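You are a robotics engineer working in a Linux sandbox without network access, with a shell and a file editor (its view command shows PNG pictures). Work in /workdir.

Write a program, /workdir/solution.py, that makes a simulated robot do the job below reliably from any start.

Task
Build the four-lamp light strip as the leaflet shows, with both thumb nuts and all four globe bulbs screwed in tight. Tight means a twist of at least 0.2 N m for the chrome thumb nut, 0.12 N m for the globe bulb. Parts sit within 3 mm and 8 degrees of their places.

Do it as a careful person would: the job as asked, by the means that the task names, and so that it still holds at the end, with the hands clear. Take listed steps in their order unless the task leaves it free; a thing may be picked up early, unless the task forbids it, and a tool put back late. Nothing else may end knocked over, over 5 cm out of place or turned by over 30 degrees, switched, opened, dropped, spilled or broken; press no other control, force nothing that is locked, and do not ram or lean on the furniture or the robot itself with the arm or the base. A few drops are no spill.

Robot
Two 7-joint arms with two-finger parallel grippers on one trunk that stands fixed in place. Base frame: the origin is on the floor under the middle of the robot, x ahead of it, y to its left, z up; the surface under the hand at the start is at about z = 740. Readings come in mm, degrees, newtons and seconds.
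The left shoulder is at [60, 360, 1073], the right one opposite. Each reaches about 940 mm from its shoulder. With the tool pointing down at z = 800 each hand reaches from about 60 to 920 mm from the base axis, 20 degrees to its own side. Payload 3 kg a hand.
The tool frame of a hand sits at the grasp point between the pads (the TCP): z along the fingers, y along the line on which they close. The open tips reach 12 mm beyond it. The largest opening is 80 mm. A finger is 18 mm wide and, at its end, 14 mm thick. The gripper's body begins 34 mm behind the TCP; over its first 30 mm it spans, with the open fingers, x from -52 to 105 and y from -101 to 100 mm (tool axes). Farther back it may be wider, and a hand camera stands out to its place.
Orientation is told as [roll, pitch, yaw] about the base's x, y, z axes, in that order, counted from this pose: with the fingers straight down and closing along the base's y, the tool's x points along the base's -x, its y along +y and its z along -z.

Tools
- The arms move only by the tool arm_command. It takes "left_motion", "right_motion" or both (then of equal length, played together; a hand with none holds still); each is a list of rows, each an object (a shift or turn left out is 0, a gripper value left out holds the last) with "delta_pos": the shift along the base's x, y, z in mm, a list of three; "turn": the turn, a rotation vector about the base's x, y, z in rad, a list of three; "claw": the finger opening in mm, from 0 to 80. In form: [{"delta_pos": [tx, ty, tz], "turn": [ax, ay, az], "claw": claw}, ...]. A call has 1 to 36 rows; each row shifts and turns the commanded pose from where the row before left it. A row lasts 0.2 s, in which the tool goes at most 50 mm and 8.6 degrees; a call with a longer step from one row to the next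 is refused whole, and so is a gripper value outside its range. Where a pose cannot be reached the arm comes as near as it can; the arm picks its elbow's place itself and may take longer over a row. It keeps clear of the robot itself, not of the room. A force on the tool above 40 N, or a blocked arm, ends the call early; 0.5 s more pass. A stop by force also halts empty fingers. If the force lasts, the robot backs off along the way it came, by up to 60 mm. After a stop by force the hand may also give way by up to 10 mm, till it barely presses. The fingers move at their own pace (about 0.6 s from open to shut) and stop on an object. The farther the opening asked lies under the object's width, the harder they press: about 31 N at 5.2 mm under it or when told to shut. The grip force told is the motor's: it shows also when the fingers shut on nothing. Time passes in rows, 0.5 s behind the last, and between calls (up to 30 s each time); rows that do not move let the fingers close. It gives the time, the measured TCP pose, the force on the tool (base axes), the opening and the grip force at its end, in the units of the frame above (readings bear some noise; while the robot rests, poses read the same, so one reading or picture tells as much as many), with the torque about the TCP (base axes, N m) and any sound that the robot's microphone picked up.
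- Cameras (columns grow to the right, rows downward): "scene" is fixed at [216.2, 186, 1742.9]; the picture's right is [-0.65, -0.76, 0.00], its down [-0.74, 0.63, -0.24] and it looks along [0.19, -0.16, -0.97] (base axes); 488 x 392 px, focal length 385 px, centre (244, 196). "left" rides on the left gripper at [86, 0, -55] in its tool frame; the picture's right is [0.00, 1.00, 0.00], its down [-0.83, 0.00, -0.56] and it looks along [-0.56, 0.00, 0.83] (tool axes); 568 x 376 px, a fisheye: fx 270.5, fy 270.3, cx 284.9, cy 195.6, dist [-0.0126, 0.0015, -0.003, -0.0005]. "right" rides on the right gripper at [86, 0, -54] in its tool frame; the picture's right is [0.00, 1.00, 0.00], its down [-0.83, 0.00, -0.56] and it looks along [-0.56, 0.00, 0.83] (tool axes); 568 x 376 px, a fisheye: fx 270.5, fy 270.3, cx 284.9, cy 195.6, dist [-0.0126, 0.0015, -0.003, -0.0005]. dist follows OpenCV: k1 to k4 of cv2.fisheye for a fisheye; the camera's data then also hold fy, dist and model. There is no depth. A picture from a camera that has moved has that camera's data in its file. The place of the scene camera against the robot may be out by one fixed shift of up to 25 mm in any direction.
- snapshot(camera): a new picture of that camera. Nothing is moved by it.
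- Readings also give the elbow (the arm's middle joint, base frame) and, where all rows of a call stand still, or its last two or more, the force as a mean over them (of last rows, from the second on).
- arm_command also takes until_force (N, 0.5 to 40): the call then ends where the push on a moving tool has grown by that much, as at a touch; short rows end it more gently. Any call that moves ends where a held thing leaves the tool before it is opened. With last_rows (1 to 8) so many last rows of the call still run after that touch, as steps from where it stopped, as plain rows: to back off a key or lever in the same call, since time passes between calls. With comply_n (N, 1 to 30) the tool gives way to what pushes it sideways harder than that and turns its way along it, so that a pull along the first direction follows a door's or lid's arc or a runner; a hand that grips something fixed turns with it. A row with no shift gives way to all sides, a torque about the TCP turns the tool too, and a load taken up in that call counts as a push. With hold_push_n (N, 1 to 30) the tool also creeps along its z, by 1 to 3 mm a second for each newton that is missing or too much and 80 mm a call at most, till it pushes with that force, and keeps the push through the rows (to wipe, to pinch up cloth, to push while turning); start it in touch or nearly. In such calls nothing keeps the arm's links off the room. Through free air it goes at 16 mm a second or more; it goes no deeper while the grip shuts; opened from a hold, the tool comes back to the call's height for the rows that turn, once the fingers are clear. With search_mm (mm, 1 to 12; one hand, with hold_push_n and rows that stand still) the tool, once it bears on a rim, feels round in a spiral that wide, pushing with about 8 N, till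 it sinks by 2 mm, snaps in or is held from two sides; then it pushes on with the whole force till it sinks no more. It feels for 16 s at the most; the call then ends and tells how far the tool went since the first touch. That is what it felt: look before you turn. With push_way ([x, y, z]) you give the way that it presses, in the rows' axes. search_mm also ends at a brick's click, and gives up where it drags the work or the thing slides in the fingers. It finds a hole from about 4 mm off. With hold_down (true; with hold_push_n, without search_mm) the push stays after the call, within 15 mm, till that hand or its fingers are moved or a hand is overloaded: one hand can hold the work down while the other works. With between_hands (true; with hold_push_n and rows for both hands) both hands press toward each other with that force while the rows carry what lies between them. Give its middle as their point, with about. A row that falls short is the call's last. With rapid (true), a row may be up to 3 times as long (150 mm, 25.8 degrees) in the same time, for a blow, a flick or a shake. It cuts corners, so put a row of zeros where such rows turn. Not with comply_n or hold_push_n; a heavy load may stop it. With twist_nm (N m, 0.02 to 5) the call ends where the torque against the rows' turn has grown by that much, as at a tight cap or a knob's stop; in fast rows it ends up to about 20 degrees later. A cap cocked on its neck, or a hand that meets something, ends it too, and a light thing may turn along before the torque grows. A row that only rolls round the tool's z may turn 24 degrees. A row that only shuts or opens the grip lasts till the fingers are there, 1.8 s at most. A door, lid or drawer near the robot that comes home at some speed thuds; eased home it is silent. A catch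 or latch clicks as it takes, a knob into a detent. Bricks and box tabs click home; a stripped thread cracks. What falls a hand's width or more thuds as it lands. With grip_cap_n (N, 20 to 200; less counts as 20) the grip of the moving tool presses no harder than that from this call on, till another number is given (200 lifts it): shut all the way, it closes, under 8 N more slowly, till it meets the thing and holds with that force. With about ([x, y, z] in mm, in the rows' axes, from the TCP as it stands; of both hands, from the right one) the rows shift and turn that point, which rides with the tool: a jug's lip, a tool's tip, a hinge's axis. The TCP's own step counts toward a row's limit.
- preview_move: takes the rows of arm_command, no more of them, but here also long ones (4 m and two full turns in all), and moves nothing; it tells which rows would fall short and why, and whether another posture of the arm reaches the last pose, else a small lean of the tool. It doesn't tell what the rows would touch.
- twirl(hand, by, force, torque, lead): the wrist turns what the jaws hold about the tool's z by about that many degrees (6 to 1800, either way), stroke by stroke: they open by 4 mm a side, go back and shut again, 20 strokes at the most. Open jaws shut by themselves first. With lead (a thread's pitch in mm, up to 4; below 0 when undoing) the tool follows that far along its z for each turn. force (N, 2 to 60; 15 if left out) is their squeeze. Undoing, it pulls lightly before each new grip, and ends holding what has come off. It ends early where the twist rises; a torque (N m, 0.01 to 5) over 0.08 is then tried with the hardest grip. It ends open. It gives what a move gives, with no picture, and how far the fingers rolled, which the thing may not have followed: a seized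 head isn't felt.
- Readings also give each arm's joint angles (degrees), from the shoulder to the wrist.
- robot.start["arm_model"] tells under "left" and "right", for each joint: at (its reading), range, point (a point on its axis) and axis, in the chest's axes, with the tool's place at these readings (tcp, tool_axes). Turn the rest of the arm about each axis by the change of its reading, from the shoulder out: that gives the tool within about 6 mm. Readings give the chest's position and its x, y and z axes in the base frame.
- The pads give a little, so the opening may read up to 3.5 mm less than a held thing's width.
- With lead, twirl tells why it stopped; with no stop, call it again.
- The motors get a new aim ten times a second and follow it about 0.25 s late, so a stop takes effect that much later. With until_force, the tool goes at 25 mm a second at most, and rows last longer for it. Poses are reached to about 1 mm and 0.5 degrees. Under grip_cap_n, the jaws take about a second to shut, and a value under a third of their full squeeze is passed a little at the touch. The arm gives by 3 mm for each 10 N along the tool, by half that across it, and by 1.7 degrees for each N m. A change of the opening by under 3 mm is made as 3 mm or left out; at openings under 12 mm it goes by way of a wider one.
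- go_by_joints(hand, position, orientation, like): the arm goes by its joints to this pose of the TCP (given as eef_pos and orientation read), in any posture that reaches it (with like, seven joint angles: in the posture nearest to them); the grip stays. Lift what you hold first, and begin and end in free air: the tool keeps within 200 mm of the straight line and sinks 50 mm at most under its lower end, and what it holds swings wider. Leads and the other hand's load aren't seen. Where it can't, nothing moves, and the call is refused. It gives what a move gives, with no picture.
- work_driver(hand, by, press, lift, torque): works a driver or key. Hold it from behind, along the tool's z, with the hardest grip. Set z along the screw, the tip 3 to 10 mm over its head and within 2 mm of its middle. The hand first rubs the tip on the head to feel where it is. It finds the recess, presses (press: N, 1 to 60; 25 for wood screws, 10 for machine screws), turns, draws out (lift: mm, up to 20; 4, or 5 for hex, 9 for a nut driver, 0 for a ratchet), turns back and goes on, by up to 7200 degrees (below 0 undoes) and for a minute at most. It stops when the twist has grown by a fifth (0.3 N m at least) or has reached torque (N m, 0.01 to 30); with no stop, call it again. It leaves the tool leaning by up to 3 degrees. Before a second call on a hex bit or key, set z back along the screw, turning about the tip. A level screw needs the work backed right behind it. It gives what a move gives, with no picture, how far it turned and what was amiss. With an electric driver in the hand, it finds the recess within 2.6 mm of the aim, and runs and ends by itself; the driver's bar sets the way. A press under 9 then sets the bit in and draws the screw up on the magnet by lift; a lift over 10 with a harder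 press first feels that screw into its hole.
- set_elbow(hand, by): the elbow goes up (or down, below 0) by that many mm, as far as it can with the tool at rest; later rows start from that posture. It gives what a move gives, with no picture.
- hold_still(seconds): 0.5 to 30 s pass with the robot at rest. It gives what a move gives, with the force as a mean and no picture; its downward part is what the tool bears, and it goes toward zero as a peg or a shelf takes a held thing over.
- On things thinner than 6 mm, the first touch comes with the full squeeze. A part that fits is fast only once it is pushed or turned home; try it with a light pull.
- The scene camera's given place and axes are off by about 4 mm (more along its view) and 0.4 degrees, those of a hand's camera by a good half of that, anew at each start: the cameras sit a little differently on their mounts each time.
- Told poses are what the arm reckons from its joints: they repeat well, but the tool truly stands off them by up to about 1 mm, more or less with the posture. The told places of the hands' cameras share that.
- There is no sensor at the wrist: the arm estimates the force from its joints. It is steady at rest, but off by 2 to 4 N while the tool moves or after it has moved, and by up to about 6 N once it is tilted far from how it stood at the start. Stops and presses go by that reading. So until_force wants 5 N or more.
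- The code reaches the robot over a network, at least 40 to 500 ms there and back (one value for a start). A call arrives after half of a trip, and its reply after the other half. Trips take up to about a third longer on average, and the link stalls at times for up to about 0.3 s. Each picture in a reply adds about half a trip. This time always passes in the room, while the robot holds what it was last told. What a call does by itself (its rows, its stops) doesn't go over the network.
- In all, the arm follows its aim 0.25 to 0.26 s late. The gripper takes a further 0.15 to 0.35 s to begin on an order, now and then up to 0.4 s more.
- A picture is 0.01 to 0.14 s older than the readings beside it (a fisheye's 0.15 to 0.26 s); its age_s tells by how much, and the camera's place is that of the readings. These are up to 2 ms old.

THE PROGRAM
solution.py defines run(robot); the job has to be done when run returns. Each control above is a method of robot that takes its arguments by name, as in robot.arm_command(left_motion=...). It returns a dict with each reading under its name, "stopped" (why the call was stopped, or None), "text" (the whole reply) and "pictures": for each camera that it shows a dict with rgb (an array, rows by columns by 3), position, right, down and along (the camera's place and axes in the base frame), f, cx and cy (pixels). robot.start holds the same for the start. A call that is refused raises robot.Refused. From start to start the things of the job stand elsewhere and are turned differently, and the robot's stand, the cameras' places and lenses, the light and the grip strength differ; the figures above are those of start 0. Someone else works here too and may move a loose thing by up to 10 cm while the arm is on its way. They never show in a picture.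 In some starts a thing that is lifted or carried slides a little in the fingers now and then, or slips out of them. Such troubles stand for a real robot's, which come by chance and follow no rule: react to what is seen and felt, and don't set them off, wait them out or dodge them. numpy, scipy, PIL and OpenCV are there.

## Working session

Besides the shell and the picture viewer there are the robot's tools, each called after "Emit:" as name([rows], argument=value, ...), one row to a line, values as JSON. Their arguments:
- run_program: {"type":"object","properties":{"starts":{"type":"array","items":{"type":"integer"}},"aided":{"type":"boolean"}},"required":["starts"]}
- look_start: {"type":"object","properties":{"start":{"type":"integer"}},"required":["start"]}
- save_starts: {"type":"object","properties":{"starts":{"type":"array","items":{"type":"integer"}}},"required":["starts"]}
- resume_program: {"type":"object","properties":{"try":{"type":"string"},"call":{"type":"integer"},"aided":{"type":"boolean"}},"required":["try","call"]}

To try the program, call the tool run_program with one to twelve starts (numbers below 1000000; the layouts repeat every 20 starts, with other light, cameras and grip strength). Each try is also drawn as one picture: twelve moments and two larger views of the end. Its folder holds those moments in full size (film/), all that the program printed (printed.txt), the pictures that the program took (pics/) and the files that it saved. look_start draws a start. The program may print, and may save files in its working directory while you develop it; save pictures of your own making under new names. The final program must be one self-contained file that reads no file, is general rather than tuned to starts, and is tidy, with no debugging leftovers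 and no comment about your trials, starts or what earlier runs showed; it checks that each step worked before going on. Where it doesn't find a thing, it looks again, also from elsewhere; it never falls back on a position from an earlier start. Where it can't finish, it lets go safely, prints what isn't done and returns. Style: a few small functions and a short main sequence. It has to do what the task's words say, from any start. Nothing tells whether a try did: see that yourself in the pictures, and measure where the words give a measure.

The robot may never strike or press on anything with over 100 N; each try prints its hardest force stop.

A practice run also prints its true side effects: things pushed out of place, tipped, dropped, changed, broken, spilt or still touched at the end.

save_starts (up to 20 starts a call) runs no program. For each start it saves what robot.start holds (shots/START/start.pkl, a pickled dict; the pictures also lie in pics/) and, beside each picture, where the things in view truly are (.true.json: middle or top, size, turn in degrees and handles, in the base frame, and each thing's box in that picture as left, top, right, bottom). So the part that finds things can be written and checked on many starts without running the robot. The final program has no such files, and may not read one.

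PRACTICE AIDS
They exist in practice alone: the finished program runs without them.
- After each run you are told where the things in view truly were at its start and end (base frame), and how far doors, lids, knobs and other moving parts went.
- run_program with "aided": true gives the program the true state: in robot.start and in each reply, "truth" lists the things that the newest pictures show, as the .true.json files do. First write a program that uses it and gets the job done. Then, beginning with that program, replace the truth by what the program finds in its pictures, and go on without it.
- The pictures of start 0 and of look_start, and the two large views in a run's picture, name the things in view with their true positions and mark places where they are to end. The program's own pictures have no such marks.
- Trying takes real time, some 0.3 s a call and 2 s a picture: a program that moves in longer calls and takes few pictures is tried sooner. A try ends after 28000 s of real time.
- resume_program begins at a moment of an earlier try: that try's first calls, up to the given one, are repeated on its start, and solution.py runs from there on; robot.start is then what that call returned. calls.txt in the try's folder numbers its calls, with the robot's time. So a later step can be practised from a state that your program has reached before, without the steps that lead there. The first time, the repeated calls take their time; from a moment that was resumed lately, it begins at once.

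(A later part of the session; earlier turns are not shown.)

```bash
cd /workdir; python3 -c "
import json,pickle,collections
C=collections.Counter()
for i in range(20):
    T={}
    for c in ['scene','left','right']:
        for t in json.load(open(f'shots/{i}/pics/000_{c}.true.json'))['things']:
            T[(t['name'],tuple(t['centre']),t['yaw'])]=t
    C.update(T.keys())
    s=pickle.load(open(f'shots/{i}/start.pkl','rb'))
    for c in ['left','right']:
        p=s['pictures'][c]; print(i,c,p['rgb'].shape,p['f'],p.get('fy'),p['cx'],p['cy'],p.get('dist'),p.get('model'),p['position']-s[c+'_eef_pos'],p['along'])
for k,v in sorted(C.items()): print(k,v)
"; ls runs/002_start1 runs/002_start1/pics
```

```text
0 left (376, 568, 3) 270.5 270.3 284.9 195.6 [-0.0126  0.0015 -0.003  -0.0005] fisheye [-85.6  -0.4  53.8] [ 0.562  -0.0013 -0.8271]
0 right (376, 568, 3) 270.5 270.3 284.9 195.6 [-0.0126  0.0015 -0.003  -0.0005] fisheye [-85.7  -0.4  54.9] [ 0.5617 -0.0009 -0.8274]
1 left (376, 568, 3) 270.5 270.3 284.9 195.6 [-0.0126  0.0015 -0.003  -0.0005] fisheye [-85.6   0.8  53.4] [ 0.5634 -0.0015 -0.8262]
1 right (376, 568, 3) 270.5 270.3 284.9 195.6 [-0.0126  0.0015 -0.003  -0.0005] fisheye [-84.9  -0.3  55.1] [ 5.621e-01 -3.000e-04 -8.270e-01]
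2 left (376, 568, 3) 270.5 270.3 284.9 195.6 [-0.0126  0.0015 -0.003  -0.0005] fisheye [-86.1  -0.4  53.3] [ 0.5638 -0.0011 -0.8259]
2 right (376, 568, 3) 270.5 270.3 284.9 195.6 [-0.0126  0.0015 -0.003  -0.0005] fisheye [-85.9   0.9  54.8] [ 0.5629 -0.0022 -0.8265]
3 left (376, 568, 3) 270.5 270.3 284.9 195.6 [-0.0126  0.0015 -0.003  -0.0005] fisheye [-85.8   0.2  53.8] [ 5.616e-01 -6.000e-04 -8.275e-01]
3 right (376, 568, 3) 270.5 270.3 284.9 195.6 [-0.0126  0.0015 -0.003  -0.0005] fisheye [-85.9   0.6  55.2] [ 5.601e-01 -2.000e-04 -8.285e-01]
4 left (376, 568, 3) 270.5 270.3 284.9 195.6 [-0.0126  0.0015 -0.003  -0.0005] fisheye [-85.6   0.8  53.5] [ 0.5618 -0.0012 -0.8273]
4 right (376, 568, 3) 270.5 270.3 284.9 195.6 [-0.0126  0.0015 -0.003  -0.0005] fisheye [-85.1   0.3  55.1] [ 0.5606 -0.0009 -0.8281]
5 left (376, 568, 3) 270.5 270.3 284.9 195.6 [-0.0126  0.0015 -0.003  -0.0005] fisheye [-85.6  -0.2  53.5] [ 5.613e-01 -5.000e-04 -8.276e-01]
5 right (376, 568, 3) 270.5 270.3 284.9 195.6 [-0.0126  0.0015 -0.003  -0.0005] fisheye [-86.1  -0.2  54.9] [ 0.5609 -0.0013 -0.828 ]
6 left (376, 568, 3) 270.5 270.3 284.9 195.6 [-0.0126  0.0015 -0.003  -0.0005] fisheye [-85.8   0.2  53.8] [ 5.632e-01  2.000e-04 -8.262e-01]
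6 right (376, 568, 3) 270.5 270.3 284.9 195.6 [-0.0126  0.0015 -0.003  -0.0005] fisheye [-85.6   0.6  54.9] [ 0.5626  0.0009 -0.8267]
7 left (376, 568, 3) 270.5 270.3 284.9 195.6 [-0.0126  0.0015 -0.003  -0.0005] fisheye [-85.6   0.4  53.5] [ 5.626e-01 -3.000e-04 -8.268e-01]
7 right (376, 568, 3) 270.5 270.3 284.9 195.6 [-0.0126  0.0015 -0.003  -0.0005] fisheye [-85.2  -0.3  55.3] [ 5.617e-01 -4.000e-04 -8.273e-01]
8 left (376, 568, 3) 270.5 270.3 284.9 195.6 [-0.0126  0.0015 -0.003  -0.0005] fisheye [-85.5   0.2  53.6] [ 5.625e-01  2.000e-04 -8.267e-01]
8 right (376, 568, 3) 270.5 270.3 284.9 195.6 [-0.0126  0.0015 -0.003  -0.0005] fisheye [-85.1   0.5  55.1] [ 5.627e-01 -2.000e-04 -8.267e-01]
9 left (376, 568, 3) 270.5 270.3 284.9 195.6 [-0.0126  0.0015 -0.003  -0.0005] fisheye [-85.6  -0.1  53.8] [ 0.5628 -0.0014 -0.8266]
9 right (376, 568, 3) 270.5 270.3 284.9 195.6 [-0.0126  0.0015 -0.003  -0.0005] fisheye [-86.1  -0.7  54.7] [ 0.5626 -0.0016 -0.8267]
10 left (376, 568, 3) 270.5 270.3 284.9 195.6 [-0.0126  0.0015 -0.003  -0.0005] fisheye [-85.5  -0.1  53.9] [ 5.639e-01 -5.000e-04 -8.258e-01]
10 right (376, 568, 3) 270.5 270.3 284.9 195.6 [-0.0126  0.0015 -0.003  -0.0005] fisheye [-85.   -0.1  55.1] [ 5.627e-01 -4.000e-04 -8.266e-01]
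11 left (376, 568, 3) 270.5 270.3 284.9 195.6 [-0.0126  0.0015 -0.003  -0.0005] fisheye [-85.5   0.   53.7] [ 5.626e-01  3.000e-04 -8.267e-01]
11 right (376, 568, 3) 270.5 270.3 284.9 195.6 [-0.0126  0.0015 -0.003  -0.0005] fisheye [-85.1  -0.3  55. ] [ 5.619e-01 -2.000e-04 -8.272e-01]
12 left (376, 568, 3) 270.5 270.3 284.9 195.6 [-0.0126  0.0015 -0.003  -0.0005] fisheye [-85.4   0.   53.7] [ 5.625e-01 -3.000e-04 -8.268e-01]
12 right (376, 568, 3) 270.5 270.3 284.9 195.6 [-0.0126  0.0015 -0.003  -0.0005] fisheye [-85.4  -0.2  54.9] [ 5.627e-01 -3.000e-04 -8.266e-01]
13 left (376, 568, 3) 270.5 270.3 284.9 195.6 [-0.0126  0.0015 -0.003  -0.0005] fisheye [-85.5  -0.1  53.6] [ 5.625e-01 -5.000e-04 -8.268e-01]
13 right (376, 568, 3) 270.5 270.3 284.9 195.6 [-0.0126  0.0015 -0.003  -0.0005] fisheye [-86.1  -0.5  54.9] [ 0.5625  0.     -0.8268]
14 left (376, 568, 3) 270.5 270.3 284.9 195.6 [-0.0126  0.0015 -0.003  -0.0005] fisheye [-85.5   0.1  53.5] [ 5.618e-01  7.000e-04 -8.273e-01]
14 right (376, 568, 3) 270.5 270.3 284.9 195.6 [-0.0126  0.0015 -0.003  -0.0005] fisheye [-86.1  -0.3  55. ] [ 5.623e-01  1.000e-04 -8.270e-01]
15 left (376, 568, 3) 270.5 270.3 284.9 195.6 [-0.0126  0.0015 -0.003  -0.0005] fisheye [-85.1   0.   53.5] [ 0.5626  0.     -0.8267]
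15 right (376, 568, 3) 270.5 270.3 284.9 195.6 [-0.0126  0.0015 -0.003  -0.0005] fisheye [-85.4  -0.6  55.3] [ 5.620e-01  6.000e-04 -8.271e-01]
16 left (376, 568, 3) 270.5 270.3 284.9 195.6 [-0.0126  0.0015 -0.003  -0.0005] fisheye [-85.4   0.   53.8] [ 5.611e-01  5.000e-04 -8.278e-01]
16 right (376, 568, 3) 270.5 270.3 284.9 195.6 [-0.0126  0.0015 -0.003  -0.0005] fisheye [-86.   -0.5  54.9] [ 0.5632  0.0013 -0.8263]
17 left (376, 568, 3) 270.5 270.3 284.9 195.6 [-0.0126  0.0015 -0.003  -0.0005] fisheye [-85.6   0.1  53.5] [ 0.5633 -0.0009 -0.8262]
17 right (376, 568, 3) 270.5 270.3 284.9 195.6 [-0.0126  0.0015 -0.003  -0.0005] fisheye [-85.7  -0.6  55.2] [ 5.618e-01 -2.000e-04 -8.273e-01]
18 left (376, 568, 3) 270.5 270.3 284.9 195.6 [-0.0126  0.0015 -0.003  -0.0005] fisheye [-85.5   0.3  53.8] [ 5.621e-01 -8.000e-04 -8.271e-01]
18 right (376, 568, 3) 270.5 270.3 284.9 195.6 [-0.0126  0.0015 -0.003  -0.0005] fisheye [-84.9   0.3  55.1] [ 0.5604 -0.0018 -0.8283]
19 left (376, 568, 3) 270.5 270.3 284.9 195.6 [-0.0126  0.0015 -0.003  -0.0005] fisheye [-85.7   0.2  53.5] [ 5.618e-01 -5.000e-04 -8.272e-01]
19 right (376, 568, 3) 270.5 270.3 284.9 195.6 [-0.0126  0.0015 -0.003  -0.0005] fisheye [-85.3   0.6  55. ] [ 5.612e-01 -1.000e-04 -8.276e-01]
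('black spacer', (333.0, 15.0, 762.0), -90.0) 20
('black spacer', (333.0, 85.0, 762.0), -90.0) 20
('brass lamp sleeve', (397.0, -122.0, 764.0), -90.0) 20
('brass lamp sleeve', (397.0, -55.0, 764.0), -90.0) 20
('brass lamp sleeve', (397.0, 155.0, 764.0), -90.0) 20
('brass lamp sleeve', (397.0, 222.0, 764.0), -90.0) 20
('chrome lamp cover', (573.0, 50.0, 762.0), -90.0) 20
('chrome thumb nut', (397.0, 15.0, 761.0), -90.0) 20
('chrome thumb nut', (397.0, 85.0, 761.0), -90.0) 20
('globe bulb', (335.0, -195.0, 789.0), -90.0) 20
('globe bulb', (335.0, 295.0, 789.0), -90.0) 20
('globe bulb', (419.0, 295.0, 789.0), -90.0) 20
('porcelain lampholder', (333.0, -120.0, 775.0), -90.0) 20
('porcelain lampholder', (333.0, -55.0, 775.0), -90.0) 20
('porcelain lampholder', (333.0, 155.0, 775.0), -90.0) 20
('porcelain lampholder', (333.0, 220.0, 775.0), -90.0) 20
runs/002_start1:
pics

runs/002_start1/pics:
000_left.json
000_left.png
000_right.json
000_right.png
000_scene.json
000_scene.png
```

View /workdir/runs/002_start1/pics/000_scene.png

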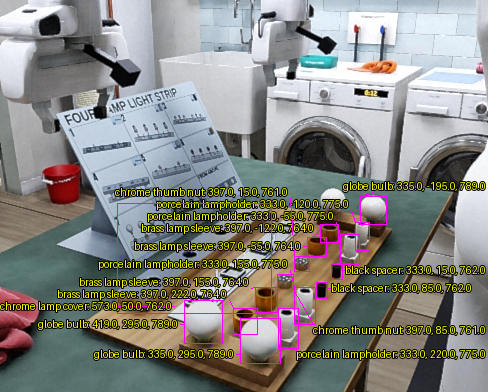

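```bash
cd /workdir; mkdir -p dev; cat > dev/base.py <<'EOF'
import numpy as np, cv2, pickle, time
from scipy.spatial.transform import Rotation as Rot
DOWN=np.diag([-1.,1.,-1.])
def R_of(rpy): return Rot.from_euler('xyz',rpy,degrees=True).as_matrix()@DOWN
class Arm:
    def __init__(s,robot,hand,st):
        s.r=robot; s.h=hand; s.st=st
    def up(s,rep):
        s.st.update({k:v for k,v in rep.items() if k!='pictures'}); return rep
    @property
    def pos(s): return np.array(s.st[s.h+'_eef_pos'],float)
    @property
    def rpy(s): return np.array(s.st[s.h+'_orientation'],float)
    @property
    def R(s): return R_of(s.rpy)
    def rows(s,rows,**kw):
        return s.up(s.r.arm_command(**{s.h+'_motion':rows},**kw))
    def go(s,pos=None,rpy=None,claw=None,step=45,rest=1,**kw):
        d=np.zeros(3) if pos is None else np.array(pos,float)-s.pos
        t=np.zeros(3) if rpy is None else Rot.from_matrix(R_of(rpy)@s.R.T).as_rotvec()
        n=int(max(1,np.ceil(np.linalg.norm(d)/step),np.ceil(np.degrees(np.linalg.norm(t))/8)))
        rows=[{'delta_pos':list(d/n),'turn':list(t/n)} for _ in range(n)]+[{} for _ in range(rest)]
        if claw is not None: rows[0]['claw']=claw
        for k in range(0,len(rows),36): rep=s.rows(rows[k:k+36],**kw)
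        return rep
    def say(s,tag=''):
        st=s.st;h=s.h
        print(tag,h,'t',st['time_s'],s.pos,s.rpy,'F',st[h+'_force'],'T',st[h+'_ft_torque'],'open',st[h+'_opening'],st[h+'_finger_force'],'stop',st['stopped'])
SHOTS=[]
def shot(robot,cam,tag):
    rep=robot.snapshot(camera=cam)
    p=dict(rep['pictures'][cam]); p['tag']=tag; p['cam']=cam
    p['state']={k:v for k,v in rep.items() if k not in('pictures',)}
    pickle.dump(p,open(f'shot_{tag}.pkl','wb'))
    return p
EOF
cat > dev/e1.py <<'EOF'
def run(robot):
    st=dict(robot.start)
    L=Arm(robot,'left',st); Rr=Arm(robot,'right',st)
    print(robot.start.keys())
    rep=L.go([500,380,1050],[0,0,0]); print(rep['text']); print(rep.keys(), rep.get('pictures',{}).keys())
    Rr.go([480,-150,1050],[0,0,0]); Rr.say()
    for i,(p,r) in enumerate([([560,50,1000],[0,-25,0]),([620,-50,950],[0,-25,0]),([620,120,950],[0,-25,0]),([600,120,870],[0,-25,0]),([600,-40,870],[0,-25,0]),
        ([400,50,1000],[0,0,0]),([450,50,1000],[0,25,0]),([470,-80,850],[0,0,0]),([470,50,850],[0,0,0]),([560,50,840],[0,0,0]),([360,-80,850],[0,0,0]),([360,50,850],[0,0,0]),([300,-80,850],[0,0,0]),([300,-190,880],[0,0,0])]):
        Rr.go(p,r); Rr.say(i)
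        shot(robot,'right',f'{i:02d}')
EOF
cat dev/base.py dev/e1.py > solution.py
```

```text
(no output)
```

Emit:
run_program(starts=[0], aided=true)

```text
start 0: the program ran to its end; ended at 28 s after 30 calls; force stops 0; side effects: none; picture: runs/003_start0/film.png
truly, at the start (base frame, mm): porcelain lampholder middle [333.0, 220.0, 775.0], turned -90.0 degrees; brass lamp sleeve middle [397.0, 222.0, 764.0], turned -90.0 degrees; porcelain lampholder middle [333.0, 155.0, 775.0], turned -90.0 degrees; brass lamp sleeve middle [397.0, 155.0, 764.0], turned -90.0 degrees; porcelain lampholder middle [333.0, -55.0, 775.0], turned -90.0 degrees; brass lamp sleeve middle [397.0, -55.0, 764.0], turned -90.0 degrees; porcelain lampholder middle [333.0, -120.0, 775.0], turned -90.0 degrees; brass lamp sleeve middle [397.0, -122.0, 764.0], turned -90.0 degrees; black spacer middle [333.0, 85.0, 762.0], turned -90.0 degrees; black spacer middle [333.0, 15.0, 762.0], turned -90.0 degrees; chrome lamp cover middle [573.0, 50.0, 762.0], turned -90.0 degrees; chrome thumb nut middle [397.0, 85.0, 761.0], turned -90.0 degrees; chrome thumb nut middle [397.0, 15.0, 761.0], turned -90.0 degrees; globe bulb middle [335.0, 295.0, 789.0], turned -90.0 degrees; globe bulb middle [419.0, 295.0, 789.0], turned -90.0 degrees; globe bulb middle [335.0, -195.0, 789.0], turned -90.0 degrees
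truly, at the end (base frame, mm): porcelain lampholder middle [333.0, 220.0, 775.0], turned -90.0 degrees; brass lamp sleeve middle [397.0, 222.0, 764.0], turned -90.0 degrees; porcelain lampholder middle [333.0, 155.0, 775.0], turned -90.0 degrees; brass lamp sleeve middle [397.0, 155.0, 764.0], turned -90.0 degrees; porcelain lampholder middle [333.0, -55.0, 775.0], turned -90.0 degrees; brass lamp sleeve middle [397.0, -55.0, 764.0], turned -90.0 degrees; porcelain lampholder middle [333.0, -120.0, 775.0], turned -90.0 degrees; brass lamp sleeve middle [397.0, -122.0, 764.0], turned -90.0 degrees; black spacer middle [333.0, 85.0, 762.0], turned -90.0 degrees; black spacer middle [333.0, 15.0, 762.0], turned -90.0 degrees; chrome lamp cover middle [573.0, 50.0, 762.0], turned -90.0 degrees; chrome thumb nut middle [397.0, 85.0, 761.0], turned -90.0 degrees; chrome thumb nut middle [397.0, 15.0, 761.0], turned -90.0 degrees; globe bulb middle [335.0, 295.0, 789.0], turned -90.0 degrees; globe bulb middle [419.0, 295.0, 789.0], turned -90.0 degrees; globe bulb middle [335.0, -195.0, 789.0], turned -90.0 degrees
right_joint angles: [18.4, -7.6, 5.9, 128.4, 0.9, 59.2, 23.8]
right_elbow: [95.0, -340.1, 1396.9]
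left joints allow a turn about the tool's z of: [250.0, -130.0]
chest position: [-0.1, -0.1, 1072.9]
chest axes: [[1.0, 0.0001, 0.0], [-0.0001, 1.0, 0.0], [0.0, 0.0, 1.0]]
dict_keys(['stopped', 'text', 'time_s', 'left_eef_pos', 'left_orientation', 'left_force', 'left_ft_torque', 'left_opening', 'left_finger_force', 'left_joint angles', 'left_elbow', 'right_eef_pos', 'right_orientation', 'right_force', 'right_ft_torque', 'right_opening', 'right_finger_force', 'right_joint angles', 'right_elbow', "left joints allow a turn about the tool's z of", 'chest position', 'chest axes', 'truth', 'pictures']) dict_keys([])
 right t 2.5 [ 479.9 -150.2 1050. ] [0. 0. 0.] F [0.6, 1.3, 1.0] T [-0.07, 0.1, -0.06] open 80.0 0.1 stop None
0 right t 4.5 [559.9  49.7 999.2] [  0.1 -25.   -0.1] F [-1.1, -0.3, 0.0] T [0.0, 0.07, -0.02] open 80.0 0.0 stop None
1 right t 6.1 [620.3 -50.2 950.3] [  0.1 -25.1  -0.1] F [-2.1, -1.1, 0.2] T [0.09, -0.14, 0.09] open 80.0 0.2 stop None
2 right t 8.0 [619.2 119.8 950.2] [  0.1 -25.1  -0.1] F [-1.7, -1.0, 0.7] T [0.16, -0.1, 0.08] open 80.0 0.0 stop None
3 right t 9.3 [600.5 120.3 870.3] [ -0.3 -24.8   0.1] F [-1.7, 0.4, -0.1] T [-0.31, -0.18, -0.06] open 80.0 0.1 stop None
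4 right t 11.2 [600.1 -40.3 869.5] [  0.1 -25.1   0.2] F [-1.0, 0.4, 0.2] T [0.0, -0.17, 0.07] open 80.0 0.1 stop None
5 right t 13.3 [ 399.3   50.8 1001. ] [-0.2  0.   0.2] F [-1.3, -0.3, 0.8] T [-0.12, -0.17, -0.07] open 80.0 0.1 stop None
6 right t 15.0 [450.1  49.2 999.9] [ 0.  25.2 -0.2] F [-0.1, 0.3, -0.6] T [-0.01, -0.05, 0.03] open 80.0 0.1 stop None
7 right t 16.9 [469.9 -80.1 850. ] [ 0.  -0.1  0. ] F [0.0, 1.0, 1.4] T [-0.19, 0.01, -0.07] open 80.0 0.1 stop None
8 right t 18.4 [469.8  50.7 849.2] [-0.1 -0.1  0. ] F [0.1, 0.1, 0.8] T [-0.07, -0.06, -0.1] open 80.0 0.0 stop None
9 right t 19.9 [561.2  49.8 840.4] [ 0.  -0.1  0. ] F [-1.5, 0.3, -0.4] T [-0.12, -0.12, -0.06] open 80.0 0.0 stop None
10 right t 22.0 [359.9 -80.5 849.6] [0.3 0.1 0. ] F [-1.3, 0.2, 0.0] T [-0.07, -0.16, 0.02] open 80.0 0.0 stop None
11 right t 23.5 [359.8  50.9 849.8] [-0.1  0.2 -0.1] F [-0.7, 0.2, 1.2] T [-0.05, -0.15, -0.11] open 80.0 0.1 stop None
12 right t 25.2 [299.5 -80.8 850.7] [ 0.  -0.2  0.1] F [-1.5, -1.6, -0.9] T [0.21, -0.19, -0.11] open 80.0 0.0 stop None
13 right t 27.4 [ 300.7 -189.3  880.2] [ 0.  -0.1  0. ] F [0.2, -0.8, 0.5] T [0.03, 0.02, -0.09] open 80.0 0.0 stop None
```

```bash
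cd /workdir; ls runs/003_start0 runs/003_start0/*/ ; head -30 runs/003_start0/printed.txt; cat runs/003_start0/calls.txt | head
cat > dev/mont.py <<'EOF'
import sys,cv2,pickle,numpy as np,glob
def mont(files,out,cols=2,scale=1.5,rot=True):
    ims=[]
    for f in files:
        if f.endswith('pkl'): im=pickle.load(open(f,'rb'))['rgb'][:,:,::-1]
        else: im=cv2.imread(f)
        if rot: im=im[::-1,::-1]
        im=cv2.resize(np.ascontiguousarray(im),None,fx=scale,fy=scale,interpolation=cv2.INTER_CUBIC)
        cv2.putText(im,f.split('/')[-1],(5,15),0,0.5,(0,255,255),1)
        ims.append(im)
    h=max(i.shape[0] for i in ims); w=max(i.shape[1] for i in ims)
    ims=[cv2.copyMakeBorder(i,0,h-i.shape[0],0,w-i.shape[1],0) for i in ims]
    while len(ims)%cols: ims.append(np.zeros_like(ims[0]))
    cv2.imwrite(out,np.vstack([np.hstack(ims[i:i+cols]) for i in range(0,len(ims),cols)]))
if __name__=='__main__':
    mont(sys.argv[4:],sys.argv[1],int(sys.argv[2]),float(sys.argv[3]))
EOF
```

```text
runs/003_start0:
calls.txt
film
film.png
pics
printed.txt
shot_00.pkl
shot_01.pkl
shot_02.pkl
shot_03.pkl
shot_04.pkl
shot_05.pkl
shot_06.pkl
shot_07.pkl
shot_08.pkl
shot_09.pkl
shot_10.pkl
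shot_11.pkl
shot_12.pkl
shot_13.pkl
solution.py

runs/003_start0/film/:
00_0s.png
01_6s.png
02_6s.png
03_11s.png
04_11s.png
05_17s.png
06_17s.png
07_22s.png
08_22s.png
09_27s.png
10_27s.png
11_28s.png

runs/003_start0/pics/:
000_left.json
000_left.png
000_right.json
000_right.png
000_scene.json
000_scene.png
004_right.json
004_right.png
007_right.json
007_right.png
009_right.json
009_right.png
011_right.json
011_right.png
014_right.json
014_right.png
016_right.json
016_right.png
018_right.json
018_right.png
021_right.json
021_right.png
023_right.json
023_right.png
025_right.json
025_right.png
028_right.json
028_right.png
030_right.json
030_right.png
032_right.json
032_right.png
035_right.json
035_right.png
dict_keys(['stopped', 'text', 'time_s', 'left_eef_pos', 'left_orientation', 'left_force', 'left_ft_torque', 'left_opening', 'left_finger_force', 'left_joint angles', 'left_elbow', 'right_eef_pos', 'right_orientation', 'right_force', 'right_ft_torque', 'right_opening', 'right_finger_force', 'right_joint angles', 'right_elbow', 'chest position', 'chest axes', 'truth', 'pictures', 'arm_model'])
time_s: 1.5
left_eef_pos: [499.4, 380.0, 1050.0]
left_orientation: [0.0, 0.0, 0.0]
left_force: [0.4, 0.1, -0.8]
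left_ft_torque: [0.11, 0.22, 0.04]
left_opening: 80.0
left_finger_force: 0.1
left_joint angles: [-2.3, -17.1, -0.3, 140.5, -0.1, 56.6, -2.6]
left_elbow: [46.1, 359.9, 1399.0]
right_eef_pos: [515.1, -153.2, 1064.2]
right_orientation: [0.0, 0.1, 0.0]
right_force: [-1.0, -0.3, -0.4]
right_ft_torque: [-0.11, -0.14, 0.05]
right_opening: 80.0
right_finger_force: 0.0
right_joint angles: [18.4, -7.6, 5.9, 128.4, 0.9, 59.2, 23.8]
right_elbow: [95.0, -340.1, 1396.9]
left joints allow a turn about the tool's z of: [250.0, -130.0]
chest position: [-0.1, -0.1, 1072.9]
chest axes: [[1.0, 0.0001, 0.0], [-0.0001, 1.0, 0.0], [0.0, 0.0, 1.0]]
dict_keys(['stopped', 'text', 'time_s', 'left_eef_pos', 'left_orientation', 'left_force', 'left_ft_torque', 'left_opening', 'left_finger_force', 'left_joint angles', 'left_elbow', 'right_eef_pos', 'right_orientation', 'right_force', 'right_ft_torque', 'right_opening', 'right_finger_force', 'right_joint angles', 'right_elbow', "left joints allow a turn about the tool's z of", 'chest position', 'chest axes', 'truth', 'pictures']) dict_keys([])
 right t 2.5 [ 479.9 -150.2 1050. ] [0. 0. 0.] F [0.6, 1.3, 1.0] T [-0.07, 0.1, -0.06] open 80.0 0.1 stop None
0 right t 4.5 [559.9  49.7 999.2] [  0.1 -25.   -0.1] F [-1.1, -0.3, 0.0] T [0.0, 0.07, -0.02] open 80.0 0.0 stop None
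1 right t 6.1 [620.3 -50.2 950.3] [  0.1 -25.1  -0.1] F [-2.1, -1.1, 0.2] T [0.09, -0.14, 0.09] open 80.0 0.2 stop None
2 right t 8.0 [619.2 119.8 950.2] [  0.1 -25.1  -0.1] F [-1.7, -1.0, 0.7] T [0.16, -0.1, 0.08] open 80.0 0.0 stop None
3 right t 9.3 [600.5 120.3 870.3] [ -0.3 -24.8   0.1] F [-1.7, 0.4, -0.1] T [-0.31, -0.18, -0.06] open 80.0 0.1 stop None
4 right t 11.2 [600.1 -40.3 869.5] [  0.1 -25.1   0.2] F [-1.0, 0.4, 0.2] T [0.0, -0.17, 0.07] open 80.0 0.1 stop None
5 right t 13.3 [ 399.3   50.8 1001. ] [-0.2  0.   0.2] F [-1.3, -0.3, 0.8] T [-0.12, -0.17, -0.07] open 80.0 0.1 stop None
6 right t 15.0 [450.1  49.2 999.9] [ 0.  25.2 -0.2] F [-0.1, 0.3, -0.6] T [-0.01, -0.05, 0.03] open 80.0 0.1 stop None
1 1.5 s arm_command
2 2.5 s arm_command
3 4.5 s arm_command
4 4.5 s snapshot
5 6.1 s arm_command
6 6.2 s snapshot
7 8.0 s arm_command
8 8.1 s snapshot
9 9.3 s arm_command
10 9.4 s snapshot
```

```bash
cd /workdir; python3 dev/mont.py tmp/a.png 2 1.75 runs/003_start0/shot_0[1-4].pkl;  python3 dev/mont.py tmp/b.png 2 1.75 runs/003_start0/shot_0[5-8].pkl; python3 dev/mont.py tmp/c.png 2 1.75 runs/003_start0/shot_09.pkl runs/003_start0/shot_1*.pkl; python3 dev/mont.py tmp/d.png 1 3 runs/003_start0/shot_00.pkl
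```

```text
(no output)
```

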